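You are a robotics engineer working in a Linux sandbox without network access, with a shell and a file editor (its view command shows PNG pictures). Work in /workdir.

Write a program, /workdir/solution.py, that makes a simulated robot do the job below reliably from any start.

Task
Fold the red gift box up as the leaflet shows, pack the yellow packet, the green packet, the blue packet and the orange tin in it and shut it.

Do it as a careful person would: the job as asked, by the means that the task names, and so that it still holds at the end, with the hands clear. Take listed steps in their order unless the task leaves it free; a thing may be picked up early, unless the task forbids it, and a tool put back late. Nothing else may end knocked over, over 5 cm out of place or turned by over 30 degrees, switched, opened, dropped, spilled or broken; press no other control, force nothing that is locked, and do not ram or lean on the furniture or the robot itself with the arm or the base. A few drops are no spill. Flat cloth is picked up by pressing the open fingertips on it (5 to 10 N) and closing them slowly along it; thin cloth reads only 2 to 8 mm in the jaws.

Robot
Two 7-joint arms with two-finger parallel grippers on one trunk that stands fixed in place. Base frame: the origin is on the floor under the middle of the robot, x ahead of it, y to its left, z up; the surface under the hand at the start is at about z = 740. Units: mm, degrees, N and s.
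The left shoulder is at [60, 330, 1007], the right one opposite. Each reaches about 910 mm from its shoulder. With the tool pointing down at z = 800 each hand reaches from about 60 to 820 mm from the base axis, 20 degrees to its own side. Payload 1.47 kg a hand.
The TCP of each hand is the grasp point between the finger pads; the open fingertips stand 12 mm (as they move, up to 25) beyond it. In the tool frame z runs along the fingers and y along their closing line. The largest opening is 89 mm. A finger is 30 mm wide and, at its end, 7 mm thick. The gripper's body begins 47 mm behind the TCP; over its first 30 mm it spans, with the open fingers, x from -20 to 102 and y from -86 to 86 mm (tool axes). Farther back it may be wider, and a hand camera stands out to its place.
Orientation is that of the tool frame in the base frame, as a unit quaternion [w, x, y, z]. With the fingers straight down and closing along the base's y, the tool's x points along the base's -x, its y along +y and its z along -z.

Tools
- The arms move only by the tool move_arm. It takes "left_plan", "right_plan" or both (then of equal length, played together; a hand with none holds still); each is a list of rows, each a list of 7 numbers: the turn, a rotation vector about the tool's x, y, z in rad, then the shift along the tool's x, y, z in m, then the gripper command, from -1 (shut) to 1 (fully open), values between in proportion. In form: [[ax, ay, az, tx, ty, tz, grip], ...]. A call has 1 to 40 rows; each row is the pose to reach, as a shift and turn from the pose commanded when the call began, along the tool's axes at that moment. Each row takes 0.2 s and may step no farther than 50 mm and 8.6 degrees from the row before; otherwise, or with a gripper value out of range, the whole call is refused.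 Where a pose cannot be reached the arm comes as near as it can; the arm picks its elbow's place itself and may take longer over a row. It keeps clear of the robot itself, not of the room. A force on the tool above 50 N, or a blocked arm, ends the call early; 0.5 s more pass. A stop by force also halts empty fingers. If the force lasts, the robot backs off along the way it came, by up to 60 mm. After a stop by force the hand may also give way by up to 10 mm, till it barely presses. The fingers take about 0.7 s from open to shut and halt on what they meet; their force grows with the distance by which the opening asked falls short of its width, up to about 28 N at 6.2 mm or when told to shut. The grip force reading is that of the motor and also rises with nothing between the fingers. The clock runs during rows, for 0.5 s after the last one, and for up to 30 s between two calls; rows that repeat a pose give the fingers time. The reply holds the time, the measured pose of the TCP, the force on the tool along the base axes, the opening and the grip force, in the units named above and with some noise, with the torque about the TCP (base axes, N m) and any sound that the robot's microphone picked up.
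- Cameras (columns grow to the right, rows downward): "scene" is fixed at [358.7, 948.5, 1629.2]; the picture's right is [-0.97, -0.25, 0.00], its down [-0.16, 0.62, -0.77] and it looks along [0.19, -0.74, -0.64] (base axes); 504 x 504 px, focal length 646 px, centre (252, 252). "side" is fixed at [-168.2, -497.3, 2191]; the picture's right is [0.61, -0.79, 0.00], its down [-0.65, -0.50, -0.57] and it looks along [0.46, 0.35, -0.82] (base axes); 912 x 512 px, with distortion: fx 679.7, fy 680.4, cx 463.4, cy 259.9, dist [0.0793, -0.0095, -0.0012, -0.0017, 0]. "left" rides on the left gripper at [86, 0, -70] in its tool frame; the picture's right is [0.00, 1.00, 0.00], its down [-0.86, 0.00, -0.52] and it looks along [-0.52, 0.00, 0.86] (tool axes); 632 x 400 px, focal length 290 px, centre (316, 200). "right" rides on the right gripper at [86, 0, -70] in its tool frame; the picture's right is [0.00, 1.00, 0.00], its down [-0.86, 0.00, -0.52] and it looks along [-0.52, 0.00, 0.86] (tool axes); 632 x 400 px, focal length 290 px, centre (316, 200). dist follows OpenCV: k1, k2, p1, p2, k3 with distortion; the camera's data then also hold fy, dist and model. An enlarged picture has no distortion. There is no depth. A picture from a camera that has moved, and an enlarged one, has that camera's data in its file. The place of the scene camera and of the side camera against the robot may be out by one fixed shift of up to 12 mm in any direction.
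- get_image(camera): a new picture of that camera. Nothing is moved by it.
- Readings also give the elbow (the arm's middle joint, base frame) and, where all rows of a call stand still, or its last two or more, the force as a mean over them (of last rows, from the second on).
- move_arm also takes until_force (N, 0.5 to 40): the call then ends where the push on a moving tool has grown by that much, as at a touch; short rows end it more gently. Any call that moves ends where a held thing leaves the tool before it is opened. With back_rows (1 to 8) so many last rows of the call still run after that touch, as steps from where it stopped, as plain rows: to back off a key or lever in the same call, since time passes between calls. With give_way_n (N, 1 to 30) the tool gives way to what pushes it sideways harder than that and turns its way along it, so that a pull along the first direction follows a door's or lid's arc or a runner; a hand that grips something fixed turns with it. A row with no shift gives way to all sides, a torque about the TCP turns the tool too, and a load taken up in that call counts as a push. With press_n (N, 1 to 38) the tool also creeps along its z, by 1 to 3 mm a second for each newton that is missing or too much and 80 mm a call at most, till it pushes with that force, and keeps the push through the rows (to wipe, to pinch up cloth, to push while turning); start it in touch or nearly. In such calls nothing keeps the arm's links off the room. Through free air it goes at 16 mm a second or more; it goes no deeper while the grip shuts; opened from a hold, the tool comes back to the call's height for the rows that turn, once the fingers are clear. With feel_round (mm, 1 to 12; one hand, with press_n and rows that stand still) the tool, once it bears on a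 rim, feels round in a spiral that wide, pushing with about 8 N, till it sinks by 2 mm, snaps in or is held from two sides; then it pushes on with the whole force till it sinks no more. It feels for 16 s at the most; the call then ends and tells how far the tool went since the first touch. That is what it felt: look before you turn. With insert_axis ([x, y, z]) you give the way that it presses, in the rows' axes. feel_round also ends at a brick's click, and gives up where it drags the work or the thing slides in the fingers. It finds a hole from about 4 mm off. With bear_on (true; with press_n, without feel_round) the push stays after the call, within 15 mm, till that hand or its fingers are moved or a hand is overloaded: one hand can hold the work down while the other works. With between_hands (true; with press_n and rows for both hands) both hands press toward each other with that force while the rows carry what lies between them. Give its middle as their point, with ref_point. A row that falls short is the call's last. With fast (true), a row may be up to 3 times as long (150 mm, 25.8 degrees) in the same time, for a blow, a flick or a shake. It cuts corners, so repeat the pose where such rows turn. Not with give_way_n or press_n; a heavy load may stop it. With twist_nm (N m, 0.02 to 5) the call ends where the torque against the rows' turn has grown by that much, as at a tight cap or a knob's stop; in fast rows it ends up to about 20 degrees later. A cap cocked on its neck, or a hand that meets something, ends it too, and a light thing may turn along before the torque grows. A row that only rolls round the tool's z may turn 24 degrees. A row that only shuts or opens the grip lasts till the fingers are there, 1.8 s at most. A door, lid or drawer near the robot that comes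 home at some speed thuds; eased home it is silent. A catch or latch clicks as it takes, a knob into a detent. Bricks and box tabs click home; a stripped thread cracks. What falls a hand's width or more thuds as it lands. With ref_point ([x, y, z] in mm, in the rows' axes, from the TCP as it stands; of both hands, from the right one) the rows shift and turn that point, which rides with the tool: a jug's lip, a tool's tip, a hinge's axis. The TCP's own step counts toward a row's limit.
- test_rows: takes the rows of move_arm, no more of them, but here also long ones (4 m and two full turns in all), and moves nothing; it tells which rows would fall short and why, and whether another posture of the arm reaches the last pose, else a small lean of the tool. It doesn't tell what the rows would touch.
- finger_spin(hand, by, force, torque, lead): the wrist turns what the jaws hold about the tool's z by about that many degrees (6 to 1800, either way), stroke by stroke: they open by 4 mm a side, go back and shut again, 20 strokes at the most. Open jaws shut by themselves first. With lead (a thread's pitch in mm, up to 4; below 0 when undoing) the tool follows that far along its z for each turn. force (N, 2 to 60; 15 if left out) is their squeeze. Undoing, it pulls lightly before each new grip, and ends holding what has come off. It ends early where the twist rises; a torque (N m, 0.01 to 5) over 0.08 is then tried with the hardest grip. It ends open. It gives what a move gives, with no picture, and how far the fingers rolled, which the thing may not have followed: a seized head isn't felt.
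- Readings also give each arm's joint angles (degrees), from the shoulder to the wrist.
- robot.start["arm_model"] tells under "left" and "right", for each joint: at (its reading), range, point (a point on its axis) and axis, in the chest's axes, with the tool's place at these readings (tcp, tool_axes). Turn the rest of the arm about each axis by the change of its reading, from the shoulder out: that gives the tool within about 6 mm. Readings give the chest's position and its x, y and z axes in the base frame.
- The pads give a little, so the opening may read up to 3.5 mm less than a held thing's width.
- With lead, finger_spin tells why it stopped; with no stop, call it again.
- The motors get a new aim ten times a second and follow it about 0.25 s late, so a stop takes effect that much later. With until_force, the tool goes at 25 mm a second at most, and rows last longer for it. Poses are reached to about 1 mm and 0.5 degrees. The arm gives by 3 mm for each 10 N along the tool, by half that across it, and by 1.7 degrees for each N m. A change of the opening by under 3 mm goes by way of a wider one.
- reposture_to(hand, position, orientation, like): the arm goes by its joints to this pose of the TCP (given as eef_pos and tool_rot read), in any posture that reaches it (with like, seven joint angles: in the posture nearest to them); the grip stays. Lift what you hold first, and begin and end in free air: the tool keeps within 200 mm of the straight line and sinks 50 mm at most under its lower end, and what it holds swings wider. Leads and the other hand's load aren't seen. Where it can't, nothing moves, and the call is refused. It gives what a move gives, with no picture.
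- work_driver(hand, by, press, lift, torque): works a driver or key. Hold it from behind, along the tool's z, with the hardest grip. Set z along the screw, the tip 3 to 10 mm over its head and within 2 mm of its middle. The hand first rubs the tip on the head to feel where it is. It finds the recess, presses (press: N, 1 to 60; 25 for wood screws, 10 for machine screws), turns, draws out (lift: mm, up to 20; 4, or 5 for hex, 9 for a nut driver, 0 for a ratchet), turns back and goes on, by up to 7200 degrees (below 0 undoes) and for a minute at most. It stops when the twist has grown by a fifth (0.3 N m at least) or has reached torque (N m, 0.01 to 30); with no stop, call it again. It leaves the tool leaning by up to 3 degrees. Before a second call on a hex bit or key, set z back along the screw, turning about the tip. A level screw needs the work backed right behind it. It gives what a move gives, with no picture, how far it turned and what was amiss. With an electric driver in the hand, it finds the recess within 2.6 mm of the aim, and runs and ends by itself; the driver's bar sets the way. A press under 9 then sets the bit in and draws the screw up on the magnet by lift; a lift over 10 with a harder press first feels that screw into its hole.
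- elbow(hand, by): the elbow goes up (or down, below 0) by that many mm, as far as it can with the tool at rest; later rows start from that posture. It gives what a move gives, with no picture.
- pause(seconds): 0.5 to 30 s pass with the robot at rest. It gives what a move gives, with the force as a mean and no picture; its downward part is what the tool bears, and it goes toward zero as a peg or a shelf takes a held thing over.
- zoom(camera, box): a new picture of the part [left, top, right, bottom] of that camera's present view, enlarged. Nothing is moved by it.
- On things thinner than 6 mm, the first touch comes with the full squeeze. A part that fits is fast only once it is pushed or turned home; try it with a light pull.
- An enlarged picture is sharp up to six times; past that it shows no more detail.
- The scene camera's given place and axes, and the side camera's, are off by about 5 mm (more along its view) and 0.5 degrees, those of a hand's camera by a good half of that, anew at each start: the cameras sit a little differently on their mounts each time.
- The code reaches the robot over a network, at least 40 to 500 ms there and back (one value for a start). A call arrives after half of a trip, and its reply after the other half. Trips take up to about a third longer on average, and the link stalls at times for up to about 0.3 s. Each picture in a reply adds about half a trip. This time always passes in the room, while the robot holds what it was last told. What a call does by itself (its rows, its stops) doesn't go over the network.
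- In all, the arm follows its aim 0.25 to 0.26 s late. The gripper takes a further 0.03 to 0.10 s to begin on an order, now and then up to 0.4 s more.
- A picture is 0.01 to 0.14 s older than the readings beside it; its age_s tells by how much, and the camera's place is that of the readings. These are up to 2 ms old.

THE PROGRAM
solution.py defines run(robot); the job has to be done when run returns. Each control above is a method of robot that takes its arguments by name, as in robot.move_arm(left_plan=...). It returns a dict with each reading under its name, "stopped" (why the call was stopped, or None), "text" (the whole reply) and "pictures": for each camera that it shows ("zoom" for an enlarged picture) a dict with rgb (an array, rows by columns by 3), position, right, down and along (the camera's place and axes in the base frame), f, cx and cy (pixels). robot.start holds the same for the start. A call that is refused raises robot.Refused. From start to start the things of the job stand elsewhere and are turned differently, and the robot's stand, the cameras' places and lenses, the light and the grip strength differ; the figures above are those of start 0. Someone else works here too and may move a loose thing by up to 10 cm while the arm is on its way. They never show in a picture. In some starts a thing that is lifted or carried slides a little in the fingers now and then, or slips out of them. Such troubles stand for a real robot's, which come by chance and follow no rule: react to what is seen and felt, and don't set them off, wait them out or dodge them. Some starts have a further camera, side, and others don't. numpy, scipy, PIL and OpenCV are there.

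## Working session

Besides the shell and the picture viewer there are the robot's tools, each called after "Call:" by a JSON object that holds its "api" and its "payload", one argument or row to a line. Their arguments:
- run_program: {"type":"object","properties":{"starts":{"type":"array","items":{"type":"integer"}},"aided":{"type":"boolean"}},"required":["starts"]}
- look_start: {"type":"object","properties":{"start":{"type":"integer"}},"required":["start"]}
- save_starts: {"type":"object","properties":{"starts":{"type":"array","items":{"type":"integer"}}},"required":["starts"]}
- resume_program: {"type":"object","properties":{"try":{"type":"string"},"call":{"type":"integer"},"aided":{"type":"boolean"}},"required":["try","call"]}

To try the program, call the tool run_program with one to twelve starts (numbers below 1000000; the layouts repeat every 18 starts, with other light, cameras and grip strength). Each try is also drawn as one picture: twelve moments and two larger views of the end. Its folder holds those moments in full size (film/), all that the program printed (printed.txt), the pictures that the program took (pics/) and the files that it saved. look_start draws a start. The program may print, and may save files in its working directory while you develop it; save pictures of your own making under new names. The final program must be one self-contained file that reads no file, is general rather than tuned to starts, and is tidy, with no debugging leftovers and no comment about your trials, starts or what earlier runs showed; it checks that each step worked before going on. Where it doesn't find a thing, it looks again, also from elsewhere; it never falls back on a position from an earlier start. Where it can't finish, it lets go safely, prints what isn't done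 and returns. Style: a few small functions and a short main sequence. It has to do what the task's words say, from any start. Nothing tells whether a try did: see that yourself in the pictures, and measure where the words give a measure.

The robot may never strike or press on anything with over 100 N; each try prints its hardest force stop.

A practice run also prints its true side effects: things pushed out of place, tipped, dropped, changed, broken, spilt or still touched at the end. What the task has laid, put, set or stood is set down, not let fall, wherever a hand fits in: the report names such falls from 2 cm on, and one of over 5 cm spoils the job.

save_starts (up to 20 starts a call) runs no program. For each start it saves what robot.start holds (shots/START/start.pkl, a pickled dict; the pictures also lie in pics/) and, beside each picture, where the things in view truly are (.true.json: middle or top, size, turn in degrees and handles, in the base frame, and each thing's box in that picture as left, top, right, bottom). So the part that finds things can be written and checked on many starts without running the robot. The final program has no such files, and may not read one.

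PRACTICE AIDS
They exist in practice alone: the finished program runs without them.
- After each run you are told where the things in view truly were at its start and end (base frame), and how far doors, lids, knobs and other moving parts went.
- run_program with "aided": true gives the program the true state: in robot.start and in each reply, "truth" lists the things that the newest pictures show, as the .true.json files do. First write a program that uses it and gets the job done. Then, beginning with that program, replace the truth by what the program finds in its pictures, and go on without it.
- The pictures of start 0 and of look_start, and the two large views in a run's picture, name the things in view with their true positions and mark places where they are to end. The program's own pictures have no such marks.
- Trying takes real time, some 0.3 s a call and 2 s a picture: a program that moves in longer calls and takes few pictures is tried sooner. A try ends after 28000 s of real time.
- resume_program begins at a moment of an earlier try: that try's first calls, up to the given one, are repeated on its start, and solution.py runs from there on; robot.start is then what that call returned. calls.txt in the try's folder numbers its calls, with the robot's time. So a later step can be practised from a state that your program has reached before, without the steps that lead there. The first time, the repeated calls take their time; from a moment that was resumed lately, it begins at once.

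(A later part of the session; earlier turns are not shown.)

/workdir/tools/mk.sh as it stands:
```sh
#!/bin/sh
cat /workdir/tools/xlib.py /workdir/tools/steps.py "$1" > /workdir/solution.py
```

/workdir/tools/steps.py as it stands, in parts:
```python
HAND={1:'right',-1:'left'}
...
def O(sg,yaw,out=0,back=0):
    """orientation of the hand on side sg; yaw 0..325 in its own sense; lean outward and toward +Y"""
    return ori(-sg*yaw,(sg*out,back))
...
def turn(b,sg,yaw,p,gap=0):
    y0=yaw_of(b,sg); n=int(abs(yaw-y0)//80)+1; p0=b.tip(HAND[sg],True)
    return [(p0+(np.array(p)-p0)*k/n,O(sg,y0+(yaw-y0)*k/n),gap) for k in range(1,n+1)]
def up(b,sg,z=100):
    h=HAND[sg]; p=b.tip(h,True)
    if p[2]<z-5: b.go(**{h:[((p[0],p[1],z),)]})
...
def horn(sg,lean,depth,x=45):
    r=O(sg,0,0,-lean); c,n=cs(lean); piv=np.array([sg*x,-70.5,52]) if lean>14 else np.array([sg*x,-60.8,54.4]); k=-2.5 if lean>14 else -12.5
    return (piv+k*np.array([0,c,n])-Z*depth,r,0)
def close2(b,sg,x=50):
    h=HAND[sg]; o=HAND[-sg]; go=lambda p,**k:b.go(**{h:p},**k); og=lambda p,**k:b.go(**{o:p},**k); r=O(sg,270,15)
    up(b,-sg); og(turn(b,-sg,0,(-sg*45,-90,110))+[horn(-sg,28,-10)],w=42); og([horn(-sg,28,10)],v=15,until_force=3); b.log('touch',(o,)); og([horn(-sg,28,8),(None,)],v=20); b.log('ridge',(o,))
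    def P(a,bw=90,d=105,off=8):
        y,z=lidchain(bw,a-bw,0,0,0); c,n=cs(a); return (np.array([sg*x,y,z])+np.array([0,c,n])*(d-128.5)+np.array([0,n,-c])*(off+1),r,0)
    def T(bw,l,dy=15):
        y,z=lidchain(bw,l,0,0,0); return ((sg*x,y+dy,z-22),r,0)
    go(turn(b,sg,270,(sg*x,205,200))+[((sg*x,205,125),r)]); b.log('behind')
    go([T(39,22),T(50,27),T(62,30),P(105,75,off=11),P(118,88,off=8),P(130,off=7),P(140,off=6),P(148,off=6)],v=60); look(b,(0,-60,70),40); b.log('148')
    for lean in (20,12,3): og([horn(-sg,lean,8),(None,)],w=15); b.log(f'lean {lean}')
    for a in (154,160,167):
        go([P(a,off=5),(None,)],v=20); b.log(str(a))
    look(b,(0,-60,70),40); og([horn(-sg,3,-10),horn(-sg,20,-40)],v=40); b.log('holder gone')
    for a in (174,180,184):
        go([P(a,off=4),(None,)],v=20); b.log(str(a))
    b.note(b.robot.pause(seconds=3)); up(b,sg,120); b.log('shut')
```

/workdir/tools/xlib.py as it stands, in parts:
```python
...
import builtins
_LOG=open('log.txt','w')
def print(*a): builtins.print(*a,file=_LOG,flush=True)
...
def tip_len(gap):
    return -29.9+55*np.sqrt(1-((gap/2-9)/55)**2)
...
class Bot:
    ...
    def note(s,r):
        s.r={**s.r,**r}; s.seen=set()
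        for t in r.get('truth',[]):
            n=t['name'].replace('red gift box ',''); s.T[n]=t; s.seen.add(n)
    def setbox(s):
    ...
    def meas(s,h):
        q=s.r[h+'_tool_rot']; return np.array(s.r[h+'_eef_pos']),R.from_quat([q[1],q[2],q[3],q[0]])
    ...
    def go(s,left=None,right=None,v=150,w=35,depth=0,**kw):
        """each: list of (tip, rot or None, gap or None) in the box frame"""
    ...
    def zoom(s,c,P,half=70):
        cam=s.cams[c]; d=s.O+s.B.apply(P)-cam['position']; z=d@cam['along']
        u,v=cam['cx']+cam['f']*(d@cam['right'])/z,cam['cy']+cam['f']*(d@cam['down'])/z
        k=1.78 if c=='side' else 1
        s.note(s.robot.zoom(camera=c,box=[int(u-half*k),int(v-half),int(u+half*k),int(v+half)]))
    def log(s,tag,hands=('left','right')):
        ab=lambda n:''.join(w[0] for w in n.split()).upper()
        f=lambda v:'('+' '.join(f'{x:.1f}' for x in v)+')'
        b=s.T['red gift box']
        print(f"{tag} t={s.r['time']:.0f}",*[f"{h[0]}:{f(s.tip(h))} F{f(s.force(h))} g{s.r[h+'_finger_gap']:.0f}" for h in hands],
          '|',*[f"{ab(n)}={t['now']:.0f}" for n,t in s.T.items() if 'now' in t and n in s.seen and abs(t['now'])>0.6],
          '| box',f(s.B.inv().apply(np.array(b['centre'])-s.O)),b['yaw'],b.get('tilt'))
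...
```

```bash
cd /workdir
python3 - <<'E'
s=open('tools/xlib.py').read()
s=s.replace("        s.r={**s.r,**r}; s.seen=set()\n","        s.r={**s.r,**r}; s.seen=set()\n        if 'left_eef_pos' in r: builtins.print(*[np.round(v,3).tolist() for v in [r['time']]+[r[h+k] for h in ('left','right') for k in ('_joint angles','_eef_pos','_tool_rot')]],file=_J,flush=True)\n").replace("_LOG=open('log.txt','w')","_LOG=open('log.txt','w'); _J=open('j.txt','w')")
open('tools/xlib.py','w').write(s)
s=open('tools/steps.py').read()
s+='''def fresh(b,sg,tip,yaw,out=0,back=0,gap=0):
    h=HAND[sg]; r=b.B*O(sg,yaw,out,back); p=b.O+b.B.apply(tip)-r.apply([0,0,tip_len(gap)]); w=p-r.apply([0,0,200])
    az=np.degrees(np.arctan2(330+sg*w[1],w[0]-60)); x=r.apply([1,0,0]); y=(np.degrees(np.arctan2(sg*x[1],-x[0]))+30)%360-30
    q=r.as_quat(); t=b.r['time']; j=b.r[h+'_joint angles']
    if abs(gap-b.gap[h])>1: b.go(**{h:[(None,None,gap)]})
    b.note(b.robot.reposture_to(hand=h,position=p.tolist(),orientation=[q[3],*q[:3]],like=[az,5,0,110,0,75,az+y-180])); b.cmd[h]=(p,r)
    print('fresh',h,j,'->',b.r[h+'_joint angles'],'like',round(az),round(az+y-180),round(b.r['time']-t,1),'s err',b.meas(h)[0]-p,[l for l in b.r['text'].split('\\n') if not l.startswith(('time','left_','right_','chest','truth'))])
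'''
s=s.replace("up(b,-sg); og(turn(b,-sg,0,(-sg*45,-90,110))+[horn(-sg,28,-10)],w=42)","up(b,-sg); fresh(b,-sg,(-sg*45,-90,160),0,0,-15); og([horn(-sg,28,-10)],w=42)")
open('tools/steps.py','w').write(s)
E
grep -n zoom runs/047_start0/calls.txt | tail -5; cat > exp/e16.py <<'E'
def run(robot):
    b=Bot(robot); b.log('start')
    close2(b,-1); b.go(left=[((-250,200,200),)],right=[((200,0,200),)]); b.note(b.robot.pause(seconds=20)); b.zoom('side',(0,0,40),60); b.log('end')
E
tools/mk.sh exp/e16.py
```

```text
195:195 467.9 s zoom
211:211 500.4 s zoom
217:217 520.1 s zoom
224:224 528.8 s zoom
233:233 563.9 s zoom
```

```bash
cd /workdir && cat tools/xlib.py && cat tools/steps.py
```

```text
import numpy as np
from scipy.spatial.transform import Rotation as R
TABLE=740.0
np.set_printoptions(suppress=True,precision=1)
import builtins
_LOG=open('log.txt','w'); _J=open('j.txt','w')
def print(*a): builtins.print(*a,file=_LOG,flush=True)
def unit(v):
    v=np.asarray(v,float); return v/np.linalg.norm(v)
def tip_len(gap):
    return -29.9+55*np.sqrt(1-((gap/2-9)/55)**2)
def ori(yaw=0,lean=(0,0)):
    """box-frame orientation; yaw 0: camera toward -Y, jaws along X; lean: degrees by which the wrist leans toward +X,+Y"""
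    base=R.from_matrix(np.array([[0,-1,0],[-1,0,0],[0,0,-1]]).T)
    return R.from_rotvec(np.radians([-lean[1],lean[0],0]))*R.from_euler('z',yaw,degrees=True)*base
class Bot:
    def __init__(s,robot):
        s.robot=robot; s.r=robot.start; s.cmd={}; s.gap={}; s.T={}
        for h in ('left','right'):
            s.sync(h); s.gap[h]=float(np.clip(s.r[h+'_finger_gap'],0,89))
            if s.gap[h]<4: s.gap[h]=0
        s.note(s.r); s.cams=dict(robot.start.get('pictures') or {})
        for c in ('scene','side'):
            if c not in s.cams: s.cams[c]=s.pic(c)
        s.setbox()
    def note(s,r):
        s.r={**s.r,**r}; s.seen=set()
        if 'left_eef_pos' in r: builtins.print(*[np.round(v,3).tolist() for v in [r['time']]+[r[h+k] for h in ('left','right') for k in ('_joint angles','_eef_pos','_tool_rot')]],file=_J,flush=True)
        for t in r.get('truth',[]):
            n=t['name'].replace('red gift box ',''); s.T[n]=t; s.seen.add(n)
    def setbox(s):
        b=s.T['red gift box']; s.O=np.array([b['centre'][0],b['centre'][1],TABLE]); s.B=R.from_euler('z',b['yaw'],degrees=True)
    def meas(s,h):
        q=s.r[h+'_tool_rot']; return np.array(s.r[h+'_eef_pos']),R.from_quat([q[1],q[2],q[3],q[0]])
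    def sync(s,h,k=.6):
        p,r=s.meas(h); f=r.inv().apply(s.r[h+'_force'])
        s.cmd[h]=(p-r.apply(f*k),r)
    def tip(s,h,cmd=False):
        p,r=s.cmd[h] if cmd else s.meas(h)
        return s.B.inv().apply(p+r.apply([0,0,tip_len(s.gap[h] if cmd else s.r[h+'_finger_gap'])])-s.O)
    def rot(s,h): return s.B.inv()*s.cmd[h][1]
    def force(s,h): return s.B.inv().apply(s.r[h+'_force'])
    def go(s,left=None,right=None,v=150,w=35,depth=0,**kw):
        """each: list of (tip, rot or None, gap or None) in the box frame"""
        P={h:p for h,p in (('left',left),('right',right)) if p}
        n=max(len(p) for p in P.values())
        cur={h:(s.tip(h,True),s.rot(h),s.gap[h]) for h in P}; out={h:[] for h in P}; ends=[]
        for i in range(n):
            nxt={};k=1
            for h,p in P.items():
                a=cur[h]; q=list(p[min(i,len(p)-1)])+[None,None]
                b=(a[0] if q[0] is None else np.array(q[0],float),a[1] if q[1] is None else q[1],a[2] if q[2] is None else q[2]); nxt[h]=b
                k=max(k,np.linalg.norm(b[0]-a[0])/(v*.2),np.degrees((a[1].inv()*b[1]).magnitude())/(w*.2),abs(b[2]-a[2])/22)
            k=int(np.ceil(k-1e-6))
            for h in P:
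                a,b=cur[h],nxt[h]; rv=(a[1].inv()*b[1]).as_rotvec()
                for j in range(1,k+1):
                    t=j/k; r=s.B*a[1]*R.from_rotvec(rv*t); g=a[2]+(b[2]-a[2])*t
                    out[h].append((s.O+s.B.apply(a[0]+(b[0]-a[0])*t)-r.apply([0,0,tip_len(g)]),r,g))
            cur=nxt; ends.append(len(out[h]))
        N=len(next(iter(out.values())))
        for i in range(0,N,40):
            args={}
            for h in P:
                p0,r0=s.cmd[h]
                args[h+'_plan']=[[*(r0.inv()*r).as_rotvec(),*(r0.inv().apply(p-p0)/1000),float(np.clip(g/44.5-1,-1,1))] for p,r,g in out[h][i:i+40]]
            s.note(s.robot.move_arm(**args,**kw))
            odd=[l for l in s.r['text'].split('\n') if not l.startswith(('time','left_','right_','chest','left joints','right joints','stops so far','truth'))]
            if odd: print('   !',' / '.join(l[:150] for l in odd if 'as much as was asked' not in l) or 'touch')
            for h in P:
                p,r,g=out[h][i:i+40][-1]; s.gap[h]=g
                if s.r['stopped'] or 'press_n' in kw or 'give_way_n' in kw or any('reach' in l or 'short' in l for l in odd): s.sync(h,0 if 'now the measured' in (s.r['stopped'] or '') else .6)
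                else:
                    s.cmd[h]=(p,r); e=np.linalg.norm(s.meas(h)[0]-p)
                    if e>4.5 and np.linalg.norm(s.r[h+'_force'])<1.8: print('   resync',h,s.B.inv().apply(s.meas(h)[0]-p)); s.sync(h)
            if s.r['stopped']:
                if 'left the tool' in s.r['stopped'] and depth<3 and 'until_force' not in kw:
                    rest={h:[P[h][-1]] for h in P}
                    row=int(s.r['stopped'].split()[3])+i
                    k=next((j for j,e in enumerate(ends) if e>=row),n-1)
                    rest={h:P[h][min(k,len(P[h])-1):] for h in P}
                    return s.go(**rest,v=v,w=w,depth=depth+1,**kw)
                break
        return s.r
    def pic(s,c): s.note(s.robot.get_image(camera=c)); return s.r['pictures'][c]
    def zoom(s,c,P,half=70):
        cam=s.cams[c]; d=s.O+s.B.apply(P)-cam['position']; z=d@cam['along']
        u,v=cam['cx']+cam['f']*(d@cam['right'])/z,cam['cy']+cam['f']*(d@cam['down'])/z
        k=1.78 if c=='side' else 1
        s.note(s.robot.zoom(camera=c,box=[int(u-half*k),int(v-half),int(u+half*k),int(v+half)]))
    def log(s,tag,hands=('left','right')):
        ab=lambda n:''.join(w[0] for w in n.split()).upper()
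        f=lambda v:'('+' '.join(f'{x:.1f}' for x in v)+')'
        b=s.T['red gift box']
        print(f"{tag} t={s.r['time']:.0f}",*[f"{h[0]}:{f(s.tip(h))} F{f(s.force(h))} g{s.r[h+'_finger_gap']:.0f}" for h in hands],
          '|',*[f"{ab(n)}={t['now']:.0f}" for n,t in s.T.items() if 'now' in t and n in s.seen and abs(t['now'])>0.6],
          '| box',f(s.B.inv().apply(np.array(b['centre'])-s.O)),b['yaw'],b.get('tilt'))
def camzoom(b,h,P,half):
    p,r=b.meas(h); c=p+r.apply([86,0,-70]); d=b.O+b.B.apply(P)-c
    z=d@r.apply([-.518,0,.855]); u=316+290*(d@r.apply([0,1,0]))/z; v=200+290*(d@r.apply([-.855,0,-.518]))/z
    print('zoom at',round(u),round(v),'dist',round(z))
    u=np.clip(u,half*1.58,632-half*1.58); v=np.clip(v,half,400-half)
    b.note(b.robot.zoom(camera=h,box=[int(u-half*1.58),int(v-half),int(u+half*1.58),int(v+half)]))
HAND={1:'right',-1:'left'}
Z=np.array([0,0,1.])
def O(sg,yaw,out=0,back=0):
    """orientation of the hand on side sg; yaw 0..325 in its own sense; lean outward and toward +Y"""
    return ori(-sg*yaw,(sg*out,back))
def cs(t): return np.cos(np.radians(t)),np.sin(np.radians(t))
def jaw(r,toward):
    ax=r.apply([0,1,0]); return ax*np.sign(ax@toward)
def yaw_of(b,sg):
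    x=b.rot(HAND[sg]).apply([1,0,0]); a=np.degrees(np.arctan2(x[0],-x[1]))*-sg
    return (a+30)%360-30
def turn(b,sg,yaw,p,gap=0):
    y0=yaw_of(b,sg); n=int(abs(yaw-y0)//80)+1; p0=b.tip(HAND[sg],True)
    return [(p0+(np.array(p)-p0)*k/n,O(sg,y0+(yaw-y0)*k/n),gap) for k in range(1,n+1)]
def up(b,sg,z=100):
    h=HAND[sg]; p=b.tip(h,True)
    if p[2]<z-5: b.go(**{h:[((p[0],p[1],z),)]})
def park(b,sg,yaw=None,gap=None):
    up(b,sg,110); b.go(**{HAND[sg]:turn(b,sg,yaw if yaw is not None else yaw_of(b,sg),(sg*170,-20,150),gap)},w=42)
def bear(b,sg,n=27):
    h=HAND[sg]
    for k in range(3):
        b.go(**{h:[(None,)]*3},press_n=n/2,bear_on=True); b.go(**{h:[(None,)]*4},press_n=n,bear_on=True)
        if b.force(h)[2]>.7*n: break
    for k in range(2):
        f=b.force(h); f[2]=0
        if np.linalg.norm(f)<2.5: break
        b.go(**{h:[(b.tip(h,True)+f*.7,)]*4},press_n=n,bear_on=True)
    b.log('hold',(h,)); b.setbox()
def hold(b,sg,x,y,out=8,back=0,yaw=270,n=27):
    h=HAND[sg]; up(b,sg); r=O(sg,yaw,out,back)
    b.go(**{h:turn(b,sg,yaw,(x,y,100))+[((x,y,10+15*np.sin(np.radians(out))),r)]},w=42)
    b.go(**{h:[((x,y,-5),)]},v=15,until_force=3); bear(b,sg,n)
def prise(b,sg,c0,u,edge,yaw,top,gap=85,want=12.5,roll=.2,back=True,step=4):
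    """c0: point on the table; u: outward; edge(t)->(x,z) of the edge's middle at total angle t"""
    h=HAND[sg]; H=(h,); go=lambda p,**k:b.go(**{h:p},**k); ax=np.cross(u,Z)
    def P(x,z,lean=0):
        r=R.from_rotvec(ax*np.radians(lean-3.6*85/gap))*O(sg,yaw)
        return (c0+u*x+Z*z-jaw(r,u)*gap/2,r,gap)
    def lift(t,pre):
        c,n=cs(t); x,z=edge(t); return P(x-pre*c,max(-3,z-1.5-.7*pre*n),roll*t)
    def push(t):
        c,n=cs(t); f=b.force(h); return f@u*c+f[2]*n
    x0=edge(0)[0]
    for attempt in range(4):
        up(b,sg,40 if attempt else 100); go(turn(b,sg,yaw,P(x0+8,40 if attempt else 100)[0],gap)+[P(x0+8,4)],w=42)
        go([P(x0+8,-5)],v=10,until_force=2)
        pre=8; go([P(x0+6,-3),P(x0-pre,-3)],v=25)
        for k in range(3):
            if abs(push(0)-want)<2: break
            pre+=np.clip((want-push(0))/1.1,-3,5); go([P(x0-pre,-3)],v=25)
        f0=push(0); go([lift(t,pre) for t in range(step,21,step)],v=25 if back else 50); f1=push(14)
        if f1>3:
            pre+=np.clip((want-1-f1)/1.1,-2,4); go([lift(t,pre) for t in range(20,top+1,5)],v=25 if back else 50)
        b.log(f'prise pre={pre:.1f} f0={f0:.1f} f1={f1:.1f} f2={push(top):.1f}',H)
        if push(top)>2.5: break
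    if not back: return pre
    go([lift(t,0) for t in range(top-5,14,-10)]+[P(x0+8,edge(15)[1]-5)],v=60); b.log('prised',H)
def flip(b,sg,hinge,u,Rr,yaw,top=140,dwell=(10,),gap0=85,smax=10,lift=True):
    h=HAND[sg]; H=(h,); go=lambda p,**k:b.go(**{h:p},**k)
    u=np.array([*u,0.]); c0=np.array([*hinge,0]); r=R.from_rotvec(np.cross(u,Z)*np.radians(-3))*O(sg,yaw)
    def arc(th,s,pre,gap=gap0):
        c,n=cs(th); rho=Rr if th<=90 else Rr-s
        return (c0+u*(rho*c+1.5*n-pre)+Z*max(1,1.5+rho*n-1.5*c-(s if th<=90 else 0))-jaw(r,u)*gap/2,r,gap)
    if lift: prise(b,sg,c0,u,lambda t:(Rr*cs(t)[0],1.5+Rr*cs(t)[1]),yaw,45,gap0)
    else: up(b,sg); go(turn(b,sg,yaw,arc(10,8,-8)[0]*[1,1,0]+Z*100,gap0),w=42)
    g=lambda t: np.interp(t,[60,110],[gap0,35])
    go([arc(10,8,-8)]+[arc(t,np.interp(t,[15,90],[8,smax]),np.interp(t,[15,50],[4,1]),g(t)) for t in [*range(15,60,5),*range(60,top+1,10)]],v=50); b.log('top',H)
    for i,d in enumerate(dwell):
        if i: go([arc(t,smax,1,g(t)) for t in range(70,top+1,10)],v=80)
        b.note(b.robot.pause(seconds=d)); b.log('dwelt',H)
        go([arc(t,smax,-2,g(t)) for t in range(top-10,59,-10)],v=80); b.log('released',H)
    up(b,sg)
def fold_side(b,sg,dwell=(25,)): flip(b,sg,(sg*101.5,0),(sg,0),49,180,140,dwell)
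def fold_ear(b,sg,end,top=150,dwell=4,nudge=True):
    h=HAND[sg]; H=(h,); go=lambda p,**k:b.go(**{h:p},**k); r=O(sg,270)
    def P(ps,extra=0,z=24,rho=40):
        c,n=cs(ps); k=16.5+extra
        return ((sg*(103-rho*n+k*c),end*(66+rho*c+k*n),z),r,0)
    up(b,sg); go(turn(b,sg,270,P(0,14,100)[0])+[P(0,14)],w=42)
    go([P(t) for t in range(0,91,15)],v=60); b.log('ear90',H)
    go([P(t) for t in np.linspace(100,top,5)],v=60); b.log('ear top',H)
    b.note(b.robot.pause(seconds=dwell))
    go([P(t) for t in np.linspace(top,60,7)],v=80); b.log('ear done',H)
    if nudge:
        go([P(20),((sg*135,end*70,30),),((sg*132,end*40,30),)]); go([((sg*116,end*40,30),)],v=30); b.log('nudge',H)
        go([((sg*132,end*40,30),)],v=40); b.log('nudged',H)
    up(b,sg)
def look(b,P=(0,0,30),half=70): b.zoom('scene',P,half)
def chain(a1,a2,a3,rho,off=1.5):
    p=np.array([-69,1.5]); t=0
    for a,l in ((a1,49),(a2,7),(a3,rho)):
        t+=a; c,n=cs(t); p=p+l*np.array([-c,n])
    return p+off*np.array([-n,-c])
def lift_chain(b,sg,x=15,top=80):
    def edge(t):
        y,z=chain(0,t*.52,t*.48,46.5,0); return -y,z
    prise(b,sg,np.array([sg*x,0,0.]),np.array([0,-1.,0]),edge,270,top,want=11,roll=.3)
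def roll(b,sg,x=25):
    h=HAND[sg]; H=(h,); go=lambda p,**k:b.go(**{h:p},**k)
    def Bp(a1,a2,a3,lean,gap,rho=34,off=5.5):
        r=O(sg,270,0,lean); j=jaw(r,[0,1,0]); y,z=chain(a1,a2,a3,rho,off)
        pad=np.array([sg*x,y,z])-j*3.5+r.apply([0,0,3.5])
        if gap<0: gap=(pad[1]+70.5)/j[1]-gap-1
        return (pad-j*gap/2,r,gap)
    up(b,sg,60); go(turn(b,sg,270,(sg*x,-195,60))+[((sg*x,-190,10),O(sg,270,0,-20),0)],w=42)
    go([Bp(a,np.interp(a,[0,15,90],[14,25,30]),np.interp(a,[0,15,90],[14,25,30]),-20,0,off=np.interp(a,[0,40],[12,5.5])) for a in range(0,41,10)]+
       [Bp(a,30,30,-20,g) for a,g in ((50,10),(60,25),(70,40),(83,55))],v=50); b.log('83',H)
    go([Bp(84,38,38,-20,-22),Bp(84,46,45,-20,-20),Bp(84,53,52,-20,-16),Bp(85,58,56,-20,-10)],v=40); b.log('200',H)
    go([Bp(87,64,61,-17,-2)],v=40); b.log('212',H)
    go([Bp(89,71,67,-14,-1)],v=40); b.log('227',H)
    go([Bp(90,78,75,-8,-1)],v=30); b.log('243',H)
    go([Bp(90,85,82,-4,-1),Bp(90,90,90,0,-1,off=5)],v=30); b.log('270',H)
    go([(None,None,8)]+[(None,)]*2); b.log('pinch',H)
    o=HAND[-sg]; up(b,-sg,90); r=O(-sg,270,22); b.go(**{o:[((-sg*72,-64,90),r,0),((-sg*72,-64,66),r,0)]})
    b.go(**{o:[((-sg*72,-64,50),)]},v=15,until_force=3); b.log('touch')
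    for n in (15,25,36):
        b.go(**{o:[(None,)]*6},press_n=n); b.log(f'press {n}')
    go([(None,None,0)]+[(None,)]*2); b.log('squeeze',H); up(b,-sg)
    go([(None,None,30)]); up(b,sg); b.log('rolled',H)
def grab_front(b,sg,x=25):
    h=HAND[sg]; up(b,sg); b.go(**{h:turn(b,sg,270,(sg*x,-65.5,100),36)+[((sg*x,-65.5,25),)]},w=42); b.go(**{h:[(None,None,0),(None,),(None,)]}); b.log('grabbed',(h,))
def slide(b,sg,xy,yaw):
    h=HAND[sg]; p,r=b.tip(h,True),b.rot(h); b.O=np.array([*xy,TABLE]); b.B=R.from_euler('z',yaw,degrees=True)
    b.go(**{h:[(p,r)]},v=60,w=20); b.log('slid',(h,)); b.setbox()
def let_go(b,sg):
    b.go(**{HAND[sg]:[(None,None,36),(None,)]}); up(b,sg)
def lidchain(a1,a2,a3,rho,off=1.5):
    p=np.array([69,1.5]); t=0
    for a,l in ((a1,49),(a2,128.5),(a3,rho)):
        t+=a; c,n=cs(t); p=p+l*np.array([c,n])
    return p+off*np.array([n,-c])
Yv=np.array([0,1.,0])
def grab_wall(b,sg,x=25,out=35):
    h=HAND[sg]; up(b,sg); r=O(sg,270,out); p=np.array([sg*x,-65.5,24]); d=r.apply([0,0,-1])
    b.go(**{h:turn(b,sg,270,p+d*90,40)+[(p+d*60,r),(p,r)]},w=42); b.go(**{h:[(None,None,0),(None,),(None,)]}); b.log('grabbed',(h,)); b.setbox()
def back_out(b,sg,gap=36,dist=70):
    h=HAND[sg]; b.go(**{h:[(None,None,gap),(None,)]}); b.go(**{h:[(b.tip(h,True)+b.rot(h).apply([0,0,-dist]),)]})
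def pivot(b,sg,c0,u,Rr,yaw,D=14,dl=8):
    h=HAND[sg]; H=(h,); go=lambda p,**k:b.go(**{h:p},**k); ax=np.cross(u,Z); a=85-6-Rr
    def P(g,lam,depth,xi=-a):
        c,n=cs(lam); return (c0+u*(xi+g/2*c)+Z*(3+7*max(n,0)+g/2*n-depth),R.from_rotvec(ax*np.radians(lam))*O(sg,yaw),g)
    def E(th,pre,depth,s=1.5):
        c,n=cs(th); dx,dz=Rr*c+a+1.5*n,Rr*n-1.5; lam=0
        for k in range(5): e=dz-7*max(0,cs(lam)[1]); lam=np.degrees(np.arctan2(e,dx)-np.arcsin(s/np.hypot(e,dx)))
        c,n=cs(lam); return P(dx*c+e*n-pre,lam,depth)
    up(b,sg); go(turn(b,sg,yaw,P(85,-2,-100)[0],85)+[P(85,-2,-5)],w=42)
    go([P(85,-2,8)],v=10,until_force=2)
    go([P(85,-2,D)],v=30); go([E(0,dl,D),(None,)],v=10); b.log('closed',H)
    go([E(t,dl,D) for t in range(4,37,4)],v=30); b.log('th36',H)
    go([E(t,dl,D) for t in range(30,11,-6)]+[P(85,2,D),P(85,-1,D)],v=30); b.log('open',H)
    go([E(10,dl-1,D,8),(None,)],v=10); b.log('closed',H)
    go([E(t,dl+(t-10)*.15,D,8) for t in (15,20,25,30)],v=30); b.log('th30',H)
    def F(th):
        c,n=cs(th); pre=np.interp(th,[30,50,80],[13,11,5]); lam=np.interp(th,[30,80],[9,0]); g=np.interp(th,[30,80],[68,40]); s=np.interp(th,[55,80],[8,26])
        r=R.from_rotvec(ax*np.radians(lam))*O(sg,yaw)
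        return (c0+u*(Rr*c+1.5*n-pre)+Z*(1.5+Rr*n-1.5*c)+r.apply([0,0,s])-jaw(r,u)*g/2,r,g)
    for ths in ((30,35,40,45),(50,55,60),(65,70,75,80)):
        go([F(t) for t in ths],v=30); b.log(f'th{ths[-1]}',H)
def raise_back(b,sg,x=10):
    h=HAND[sg]; H=(h,); go=lambda p,**k:b.go(**{h:p},**k)
    pivot(b,sg,np.array([sg*x,246.5,0]),Yv,41.5,270)
    def G(a1,a2,a3,gap=0,rho=14):
        y,z=lidchain(a1,a2,a3,rho,0); return ((sg*x,y,z),O(sg,270,0,90-a1-a2-a3),gap)
    b.setbox(); go([G(0,0,82),(None,),(None,)],v=50); b.log('pinched',H)
    go([G(*a) for a in ((1,8,74),(4,16,65),(12,24,52),(28,28,40),(50,28,30),(70,28,22),(90,28,15))],v=100); b.zoom('side',(0,80,100),70); b.log('up')
    b.note(b.robot.pause(seconds=6))
    go([G(*a) for a in ((75,26,35),(60,24,58),(45,22,82),(28,20,108))],v=100); b.zoom('side',(0,80,100),70); b.log('twisted')
    b.note(b.robot.pause(seconds=5))
    go([G(*a) for a in ((38,18,85),(47,16,60))],v=100); b.log('rest'); back_out(b,sg,30,60); b.log('released')
def cam(b,sg,tag=''):
    b.pic(HAND[sg]); b.log('cam '+tag,(HAND[sg],))
def lidframe(a1,a2):
    """top crease, up and inward axes of the lid"""
    y,z=lidchain(a1,a2,0,0,0); c,n=cs(a1+a2); return np.array([0,y,z]),np.array([0,c,n]),np.array([0,-n,c])
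def inlid(sg,a,out,yaw=270):
    return R.from_rotvec([np.radians(a-90),0,0])*O(sg,yaw,out)
def grab_wing(b,sg,K,a):
    h=HAND[sg]; go=lambda p,**k:b.go(**{h:p},**k); c,n=cs(a); r=inlid(sg,a,45,90); d=r.apply([0,0,-1]); p=K+[sg*100,0,0]-53*np.array([0,c,n])
    go(turn(b,sg,180,(sg*190,-10,150),50)+turn(b,sg,90,p+d*90,50)[-1:]+[(p+d*70,r),(p,r)],w=42); go([(None,None,0),(None,),(None,)]); b.log('wing held')
def pinch_top(b,sg,K,a,x=42):
    h=HAND[sg]; H=(h,); go=lambda p,**k:b.go(**{h:p},**k); c,n=cs(a); es,en=np.array([0,c,n]),np.array([0,-n,c]); r=inlid(sg,a,12)
    def Q(s,n,gap): return (K+[sg*x,0,0]+es*s+en*n-jaw(r,en)*gap/2,r,gap)
    go([Q(50,22,42),Q(25,22,42)],w=42); b.log('over',H)
    go([Q(10,24,42),Q(-7,26,40)],v=40); b.log('95',H)
    go([Q(-19,24,32),Q(-28,18,22)],v=40); b.log('140',H)
    go([Q(-27,1.5,0),(None,),(None,)],v=40); b.log('pinched')
def held_lid(b,sg,depth=25):
    h=HAND[sg]; p=b.tip(h); r=b.B.inv()*b.meas(h)[1]; en=jaw(r,[0,-1,0]); ex=np.array([1,0,0.]); ex=unit(ex-en*(ex@en)); es=np.cross(ex,en); es*=np.sign(es[2])
    return p-ex*p[0]+es*depth-en*1.5,ex,es,en
def sweep_wing(b,sg,top=168,dwell=6,extra=9):
    h=HAND[sg]; go=lambda p,**k:b.go(**{h:p},**k); K,ex,es,en=held_lid(b,-sg); a=np.degrees(np.arctan2(es[2],es[1])); r=inlid(sg,a,45,90)
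    print('lid',K,a,np.degrees(ex[1]))
    def P(t,w=30,k=13.5,lead=5,more=0):
        c,n=cs(t); u=sg*ex*c+en*n; m=sg*ex*n-en*c
        return (K+sg*97*ex-58*es+w*u+(k-lead)*m-en*more,r,0)
    go([P(0,70,25,0),P(0,34,25,0)],w=42)
    for ths in ((0,15,30,45,60,75,90),np.linspace(105,top,4)):
        go([P(t,np.interp(t,[30,90],[34,30])) for t in ths],v=50); b.log(f'wing {ths[-1]}')
    b.zoom('side',(0,100,100),70); b.log('top'); b.note(b.robot.pause(seconds=dwell))
    go([P(t,lead=0) for t in np.linspace(top-10,60,5)]+[P(60,40,40)],v=80); b.log('wing done')
def swap_top(b,sg,x=42):
    h=HAND[sg]; go=lambda p,**k:b.go(**{h:p},**k); K,ex,es,en=held_lid(b,-sg); a=np.degrees(np.arctan2(es[2],es[1])); r=inlid(sg,a,12)
    p=K+ex*sg*x+en*1.5-es*25
    go([(b.tip(h,True)+[sg*30,-20,20],)]); go(turn(b,sg,270,(sg*190,60,220),36)+[(p+es*45+ex*sg*30,r),(p+es*40,r),(p,r)],w=42); b.log('straddle')
    go([(None,None,0),(None,),(None,)]); b.log('both hold')
def close_lid(b,sg,x=20):
    h=HAND[sg]; go=lambda p,**k:b.go(**{h:p},**k); r=O(sg,270,10)
    def P(a,bw=90,d=105,off=8):
        y,z=lidchain(bw,a-bw,0,0,0); c,n=cs(a); return (np.array([sg*x,y,z])+np.array([0,c,n])*(d-128.5)+np.array([0,n,-c])*off,r,0)
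    def T(bw,l,dy=15):
        y,z=lidchain(bw,l,0,0,0); return ((sg*x,y+dy,z-22),r,0)
    go(turn(b,sg,270,(sg*x,205,200))+[((sg*x,205,125),r)]); b.log('behind')
    go([T(39,22),T(50,27),T(62,30)],v=80); b.log('92')
    go([P(105,75,off=11),P(118,88,off=8)],v=60); b.log('118')
    go([P(130,off=7)],v=60); b.zoom('side',(0,0,60),70); b.log('130')
    go([P(140,off=6),P(146,off=5.5)],v=40); b.zoom('side',(0,0,60),70); b.log('148')
    back_out(b,-sg,0,70); b.log('holder gone')
    for a in (156,164,172,180):
        go([P(a,off=5)],v=30); b.zoom('side',(0,0,60),70); b.log(str(a))
    go([P(184,off=4)],v=30); b.log('184'); b.note(b.robot.pause(seconds=3)); up(b,sg,120); b.log('shut')
def press_ridge(b,sg,x=45,depth=11):
    h=HAND[sg]; go=lambda p,**k:b.go(**{h:p},**k); r=O(sg,270,12,-25); up(b,sg)
    go(turn(b,sg,270,(sg*x,-80,110))+[((sg*x,-63,66),r)],w=42); go([((sg*x,-63,45),)],v=15,until_force=3); b.log('touch',(h,))
    go([(b.tip(h,True)-Z*depth,),(None,)],v=20); b.log('ridge',(h,))
def held_flap(b,sg,rho=14):
    h=HAND[sg]; p=b.tip(h); r=b.B.inv()*b.meas(h)[1]; m=jaw(r,[0,1,0]); f=unit(np.cross(m,[1,0,0])); f*=np.sign(f[2])
    return p*[0,1,1]-f*rho,np.degrees(np.arctan2(f[2],f[1]))
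def sweep2(b,sg,K,a,top=165,dwell=6,s=-44):
    h=HAND[sg]; go=lambda p,**k:b.go(**{h:p},**k); c,n=cs(a); ex,es,en=np.array([1.,0,0]),np.array([0,c,n]),np.array([0,-n,c]); r=inlid(sg,a,45,90)
    def P(t,w=34,away=0,load=1):
        c,n=cs(t); u=sg*ex*c+en*n; m=sg*ex*n-en*c; k=max(10.6*n+6.5*abs(c),4.6*n+13.2*abs(c))+1.5
        return (K+sg*97*ex+s*es+w*u+(k+away)*m+load*(-sg*5*n*ex+np.interp(t,[0,60,100,165],[8,9,3,-7])*en),r,0)
    go(turn(b,sg,90,(sg*200,K[1],170),0)+[P(0,70,12,0),P(0,34,12,0)],w=42)
    for ths in ((0,15,30,45),(60,75,90),(105,120,135),(150,top)):
        go([P(t) for t in ths],v=50); b.log(f'wing {ths[-1]}')
    b.zoom('side',(0,100,100),70); b.log('top'); b.note(b.robot.pause(seconds=dwell))
    go([P(t,load=0) for t in range(150,74,-15)]+[P(75,40,30,0)],v=80); b.log('wing done')
def swap_flap(b,sg,K,f,x=55,out=25,rho=16):
    h=HAND[sg]; go=lambda p,**k:b.go(**{h:p},**k); c,n=cs(f); r=inlid(sg,f,out); p=K+[sg*x,c*rho,n*rho]; d=r.apply([0,0,-1])
    go(turn(b,sg,270,(sg*210,40,230),30)+[(p+d*60,r),(p,r)],w=42); b.log('straddle'); go([(None,None,0),(None,),(None,)]); b.log('both hold')
def grab_up_wing(b,sg,K,a):
    h=HAND[sg]; go=lambda p,**k:b.go(**{h:p},**k); c,n=cs(a); es,en=np.array([0,c,n]),np.array([0,-n,c]); r=inlid(sg,a+52,0,0); d=r.apply([0,0,-1])
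    p=K+[sg*95,0,0]-72*es+20*en
    go(turn(b,sg,0,(sg*150,20,190),34)+[(p+d*60,r),(p,r)],w=42); b.log('at wing'); go([(None,None,0),(None,),(None,)]); b.log('wing held')
def roll_flap(b,sg,K,a,x=30):
    h=HAND[sg]; H=(h,); go=lambda p,**k:b.go(**{h:p},**k); c,n=cs(a); es,en=np.array([0,c,n]),np.array([0,-n,c]); r=inlid(sg,a,12)
    def Q(s,n,gap): return (K+[sg*x,0,0]+es*s+en*n-jaw(r,en)*gap/2,r,gap)
    go([Q(50,22,42),Q(25,22,42)],w=42); b.log('over',H)
    go([Q(10,24,42),Q(-7,26,40)],v=40); b.log('95',H)
    go([Q(-19,24,32),Q(-28,18,22)],v=40); b.log('140',H)
    go([Q(-30,15,16),(None,),(None,)],v=40); b.log('rolled'); b.note(b.robot.pause(seconds=7)); b.log('dwelt')
    go([Q(-25,30,40),Q(0,40,55),Q(40,40,55)],v=60); b.log('released')
def ease_flap(b,sg,x=20,to=69):
    h=HAND[sg]; go=lambda p,**k:b.go(**{h:p},**k); r=inlid(sg,140,8); d=r.apply([0,0,-1]); f=np.array([0,*cs(140)])
    def Kc(a1,a2): return np.array([sg*x,*lidchain(a1,a2,0,0,0)])
    p=Kc(40,22)+28*np.array([0,*cs(166)])-12*f
    go(turn(b,sg,270,(sg*150,40,230),38)+[(p+d*60,r),(p,r)],w=42); b.log('straddle')
    go([(Kc(42,22)+16*f,r,0),(None,),(None,)],v=30); b.log('pinched')
    go([(Kc(140-to-22,22)+16*f,r)],v=50); b.log('eased'); b.note(b.robot.pause(seconds=4)); b.log('dwelt')
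    go([(Kc(40,22)+16*f,r)],v=50); back_out(b,sg,38,50); b.log('released')
def horn(sg,lean,depth,x=45):
    r=O(sg,0,0,-lean); c,n=cs(lean); piv=np.array([sg*x,-70.5,52]) if lean>14 else np.array([sg*x,-60.8,54.4]); k=-2.5 if lean>14 else -12.5
    return (piv+k*np.array([0,c,n])-Z*depth,r,0)
def close2(b,sg,x=50):
    h=HAND[sg]; o=HAND[-sg]; go=lambda p,**k:b.go(**{h:p},**k); og=lambda p,**k:b.go(**{o:p},**k); r=O(sg,270,15)
    up(b,-sg); fresh(b,-sg,(-sg*45,-90,160),0,0,-15); og([horn(-sg,28,-10)],w=42); og([horn(-sg,28,10)],v=15,until_force=3); b.log('touch',(o,)); og([horn(-sg,28,8),(None,)],v=20); b.log('ridge',(o,))
    def P(a,bw=90,d=105,off=8):
        y,z=lidchain(bw,a-bw,0,0,0); c,n=cs(a); return (np.array([sg*x,y,z])+np.array([0,c,n])*(d-128.5)+np.array([0,n,-c])*(off+1),r,0)
    def T(bw,l,dy=15):
        y,z=lidchain(bw,l,0,0,0); return ((sg*x,y+dy,z-22),r,0)
    go(turn(b,sg,270,(sg*x,205,200))+[((sg*x,205,125),r)]); b.log('behind')
    go([T(39,22),T(50,27),T(62,30),P(105,75,off=11),P(118,88,off=8),P(130,off=7),P(140,off=6),P(148,off=6)],v=60); look(b,(0,-60,70),40); b.log('148')
    for lean in (20,12,3): og([horn(-sg,lean,8),(None,)],w=15); b.log(f'lean {lean}')
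    for a in (154,160,167):
        go([P(a,off=5),(None,)],v=20); b.log(str(a))
    look(b,(0,-60,70),40); og([horn(-sg,3,-10),horn(-sg,20,-40)],v=40); b.log('holder gone')
    for a in (174,180,184):
        go([P(a,off=4),(None,)],v=20); b.log(str(a))
    b.note(b.robot.pause(seconds=3)); up(b,sg,120); b.log('shut')
def fresh(b,sg,tip,yaw,out=0,back=0,gap=0):
    h=HAND[sg]; r=b.B*O(sg,yaw,out,back); p=b.O+b.B.apply(tip)-r.apply([0,0,tip_len(gap)]); w=p-r.apply([0,0,200])
    az=np.degrees(np.arctan2(330+sg*w[1],w[0]-60)); x=r.apply([1,0,0]); y=(np.degrees(np.arctan2(sg*x[1],-x[0]))+30)%360-30
    q=r.as_quat(); t=b.r['time']; j=b.r[h+'_joint angles']
    if abs(gap-b.gap[h])>1: b.go(**{h:[(None,None,gap)]})
    b.note(b.robot.reposture_to(hand=h,position=p.tolist(),orientation=[q[3],*q[:3]],like=[az,5,0,110,0,75,az+y-180])); b.cmd[h]=(p,r)
    print('fresh',h,j,'->',b.r[h+'_joint angles'],'like',round(az),round(az+y-180),round(b.r['time']-t,1),'s err',b.meas(h)[0]-p,[l for l in b.r['text'].split('\n') if not l.startswith(('time','left_','right_','chest','truth'))])
```

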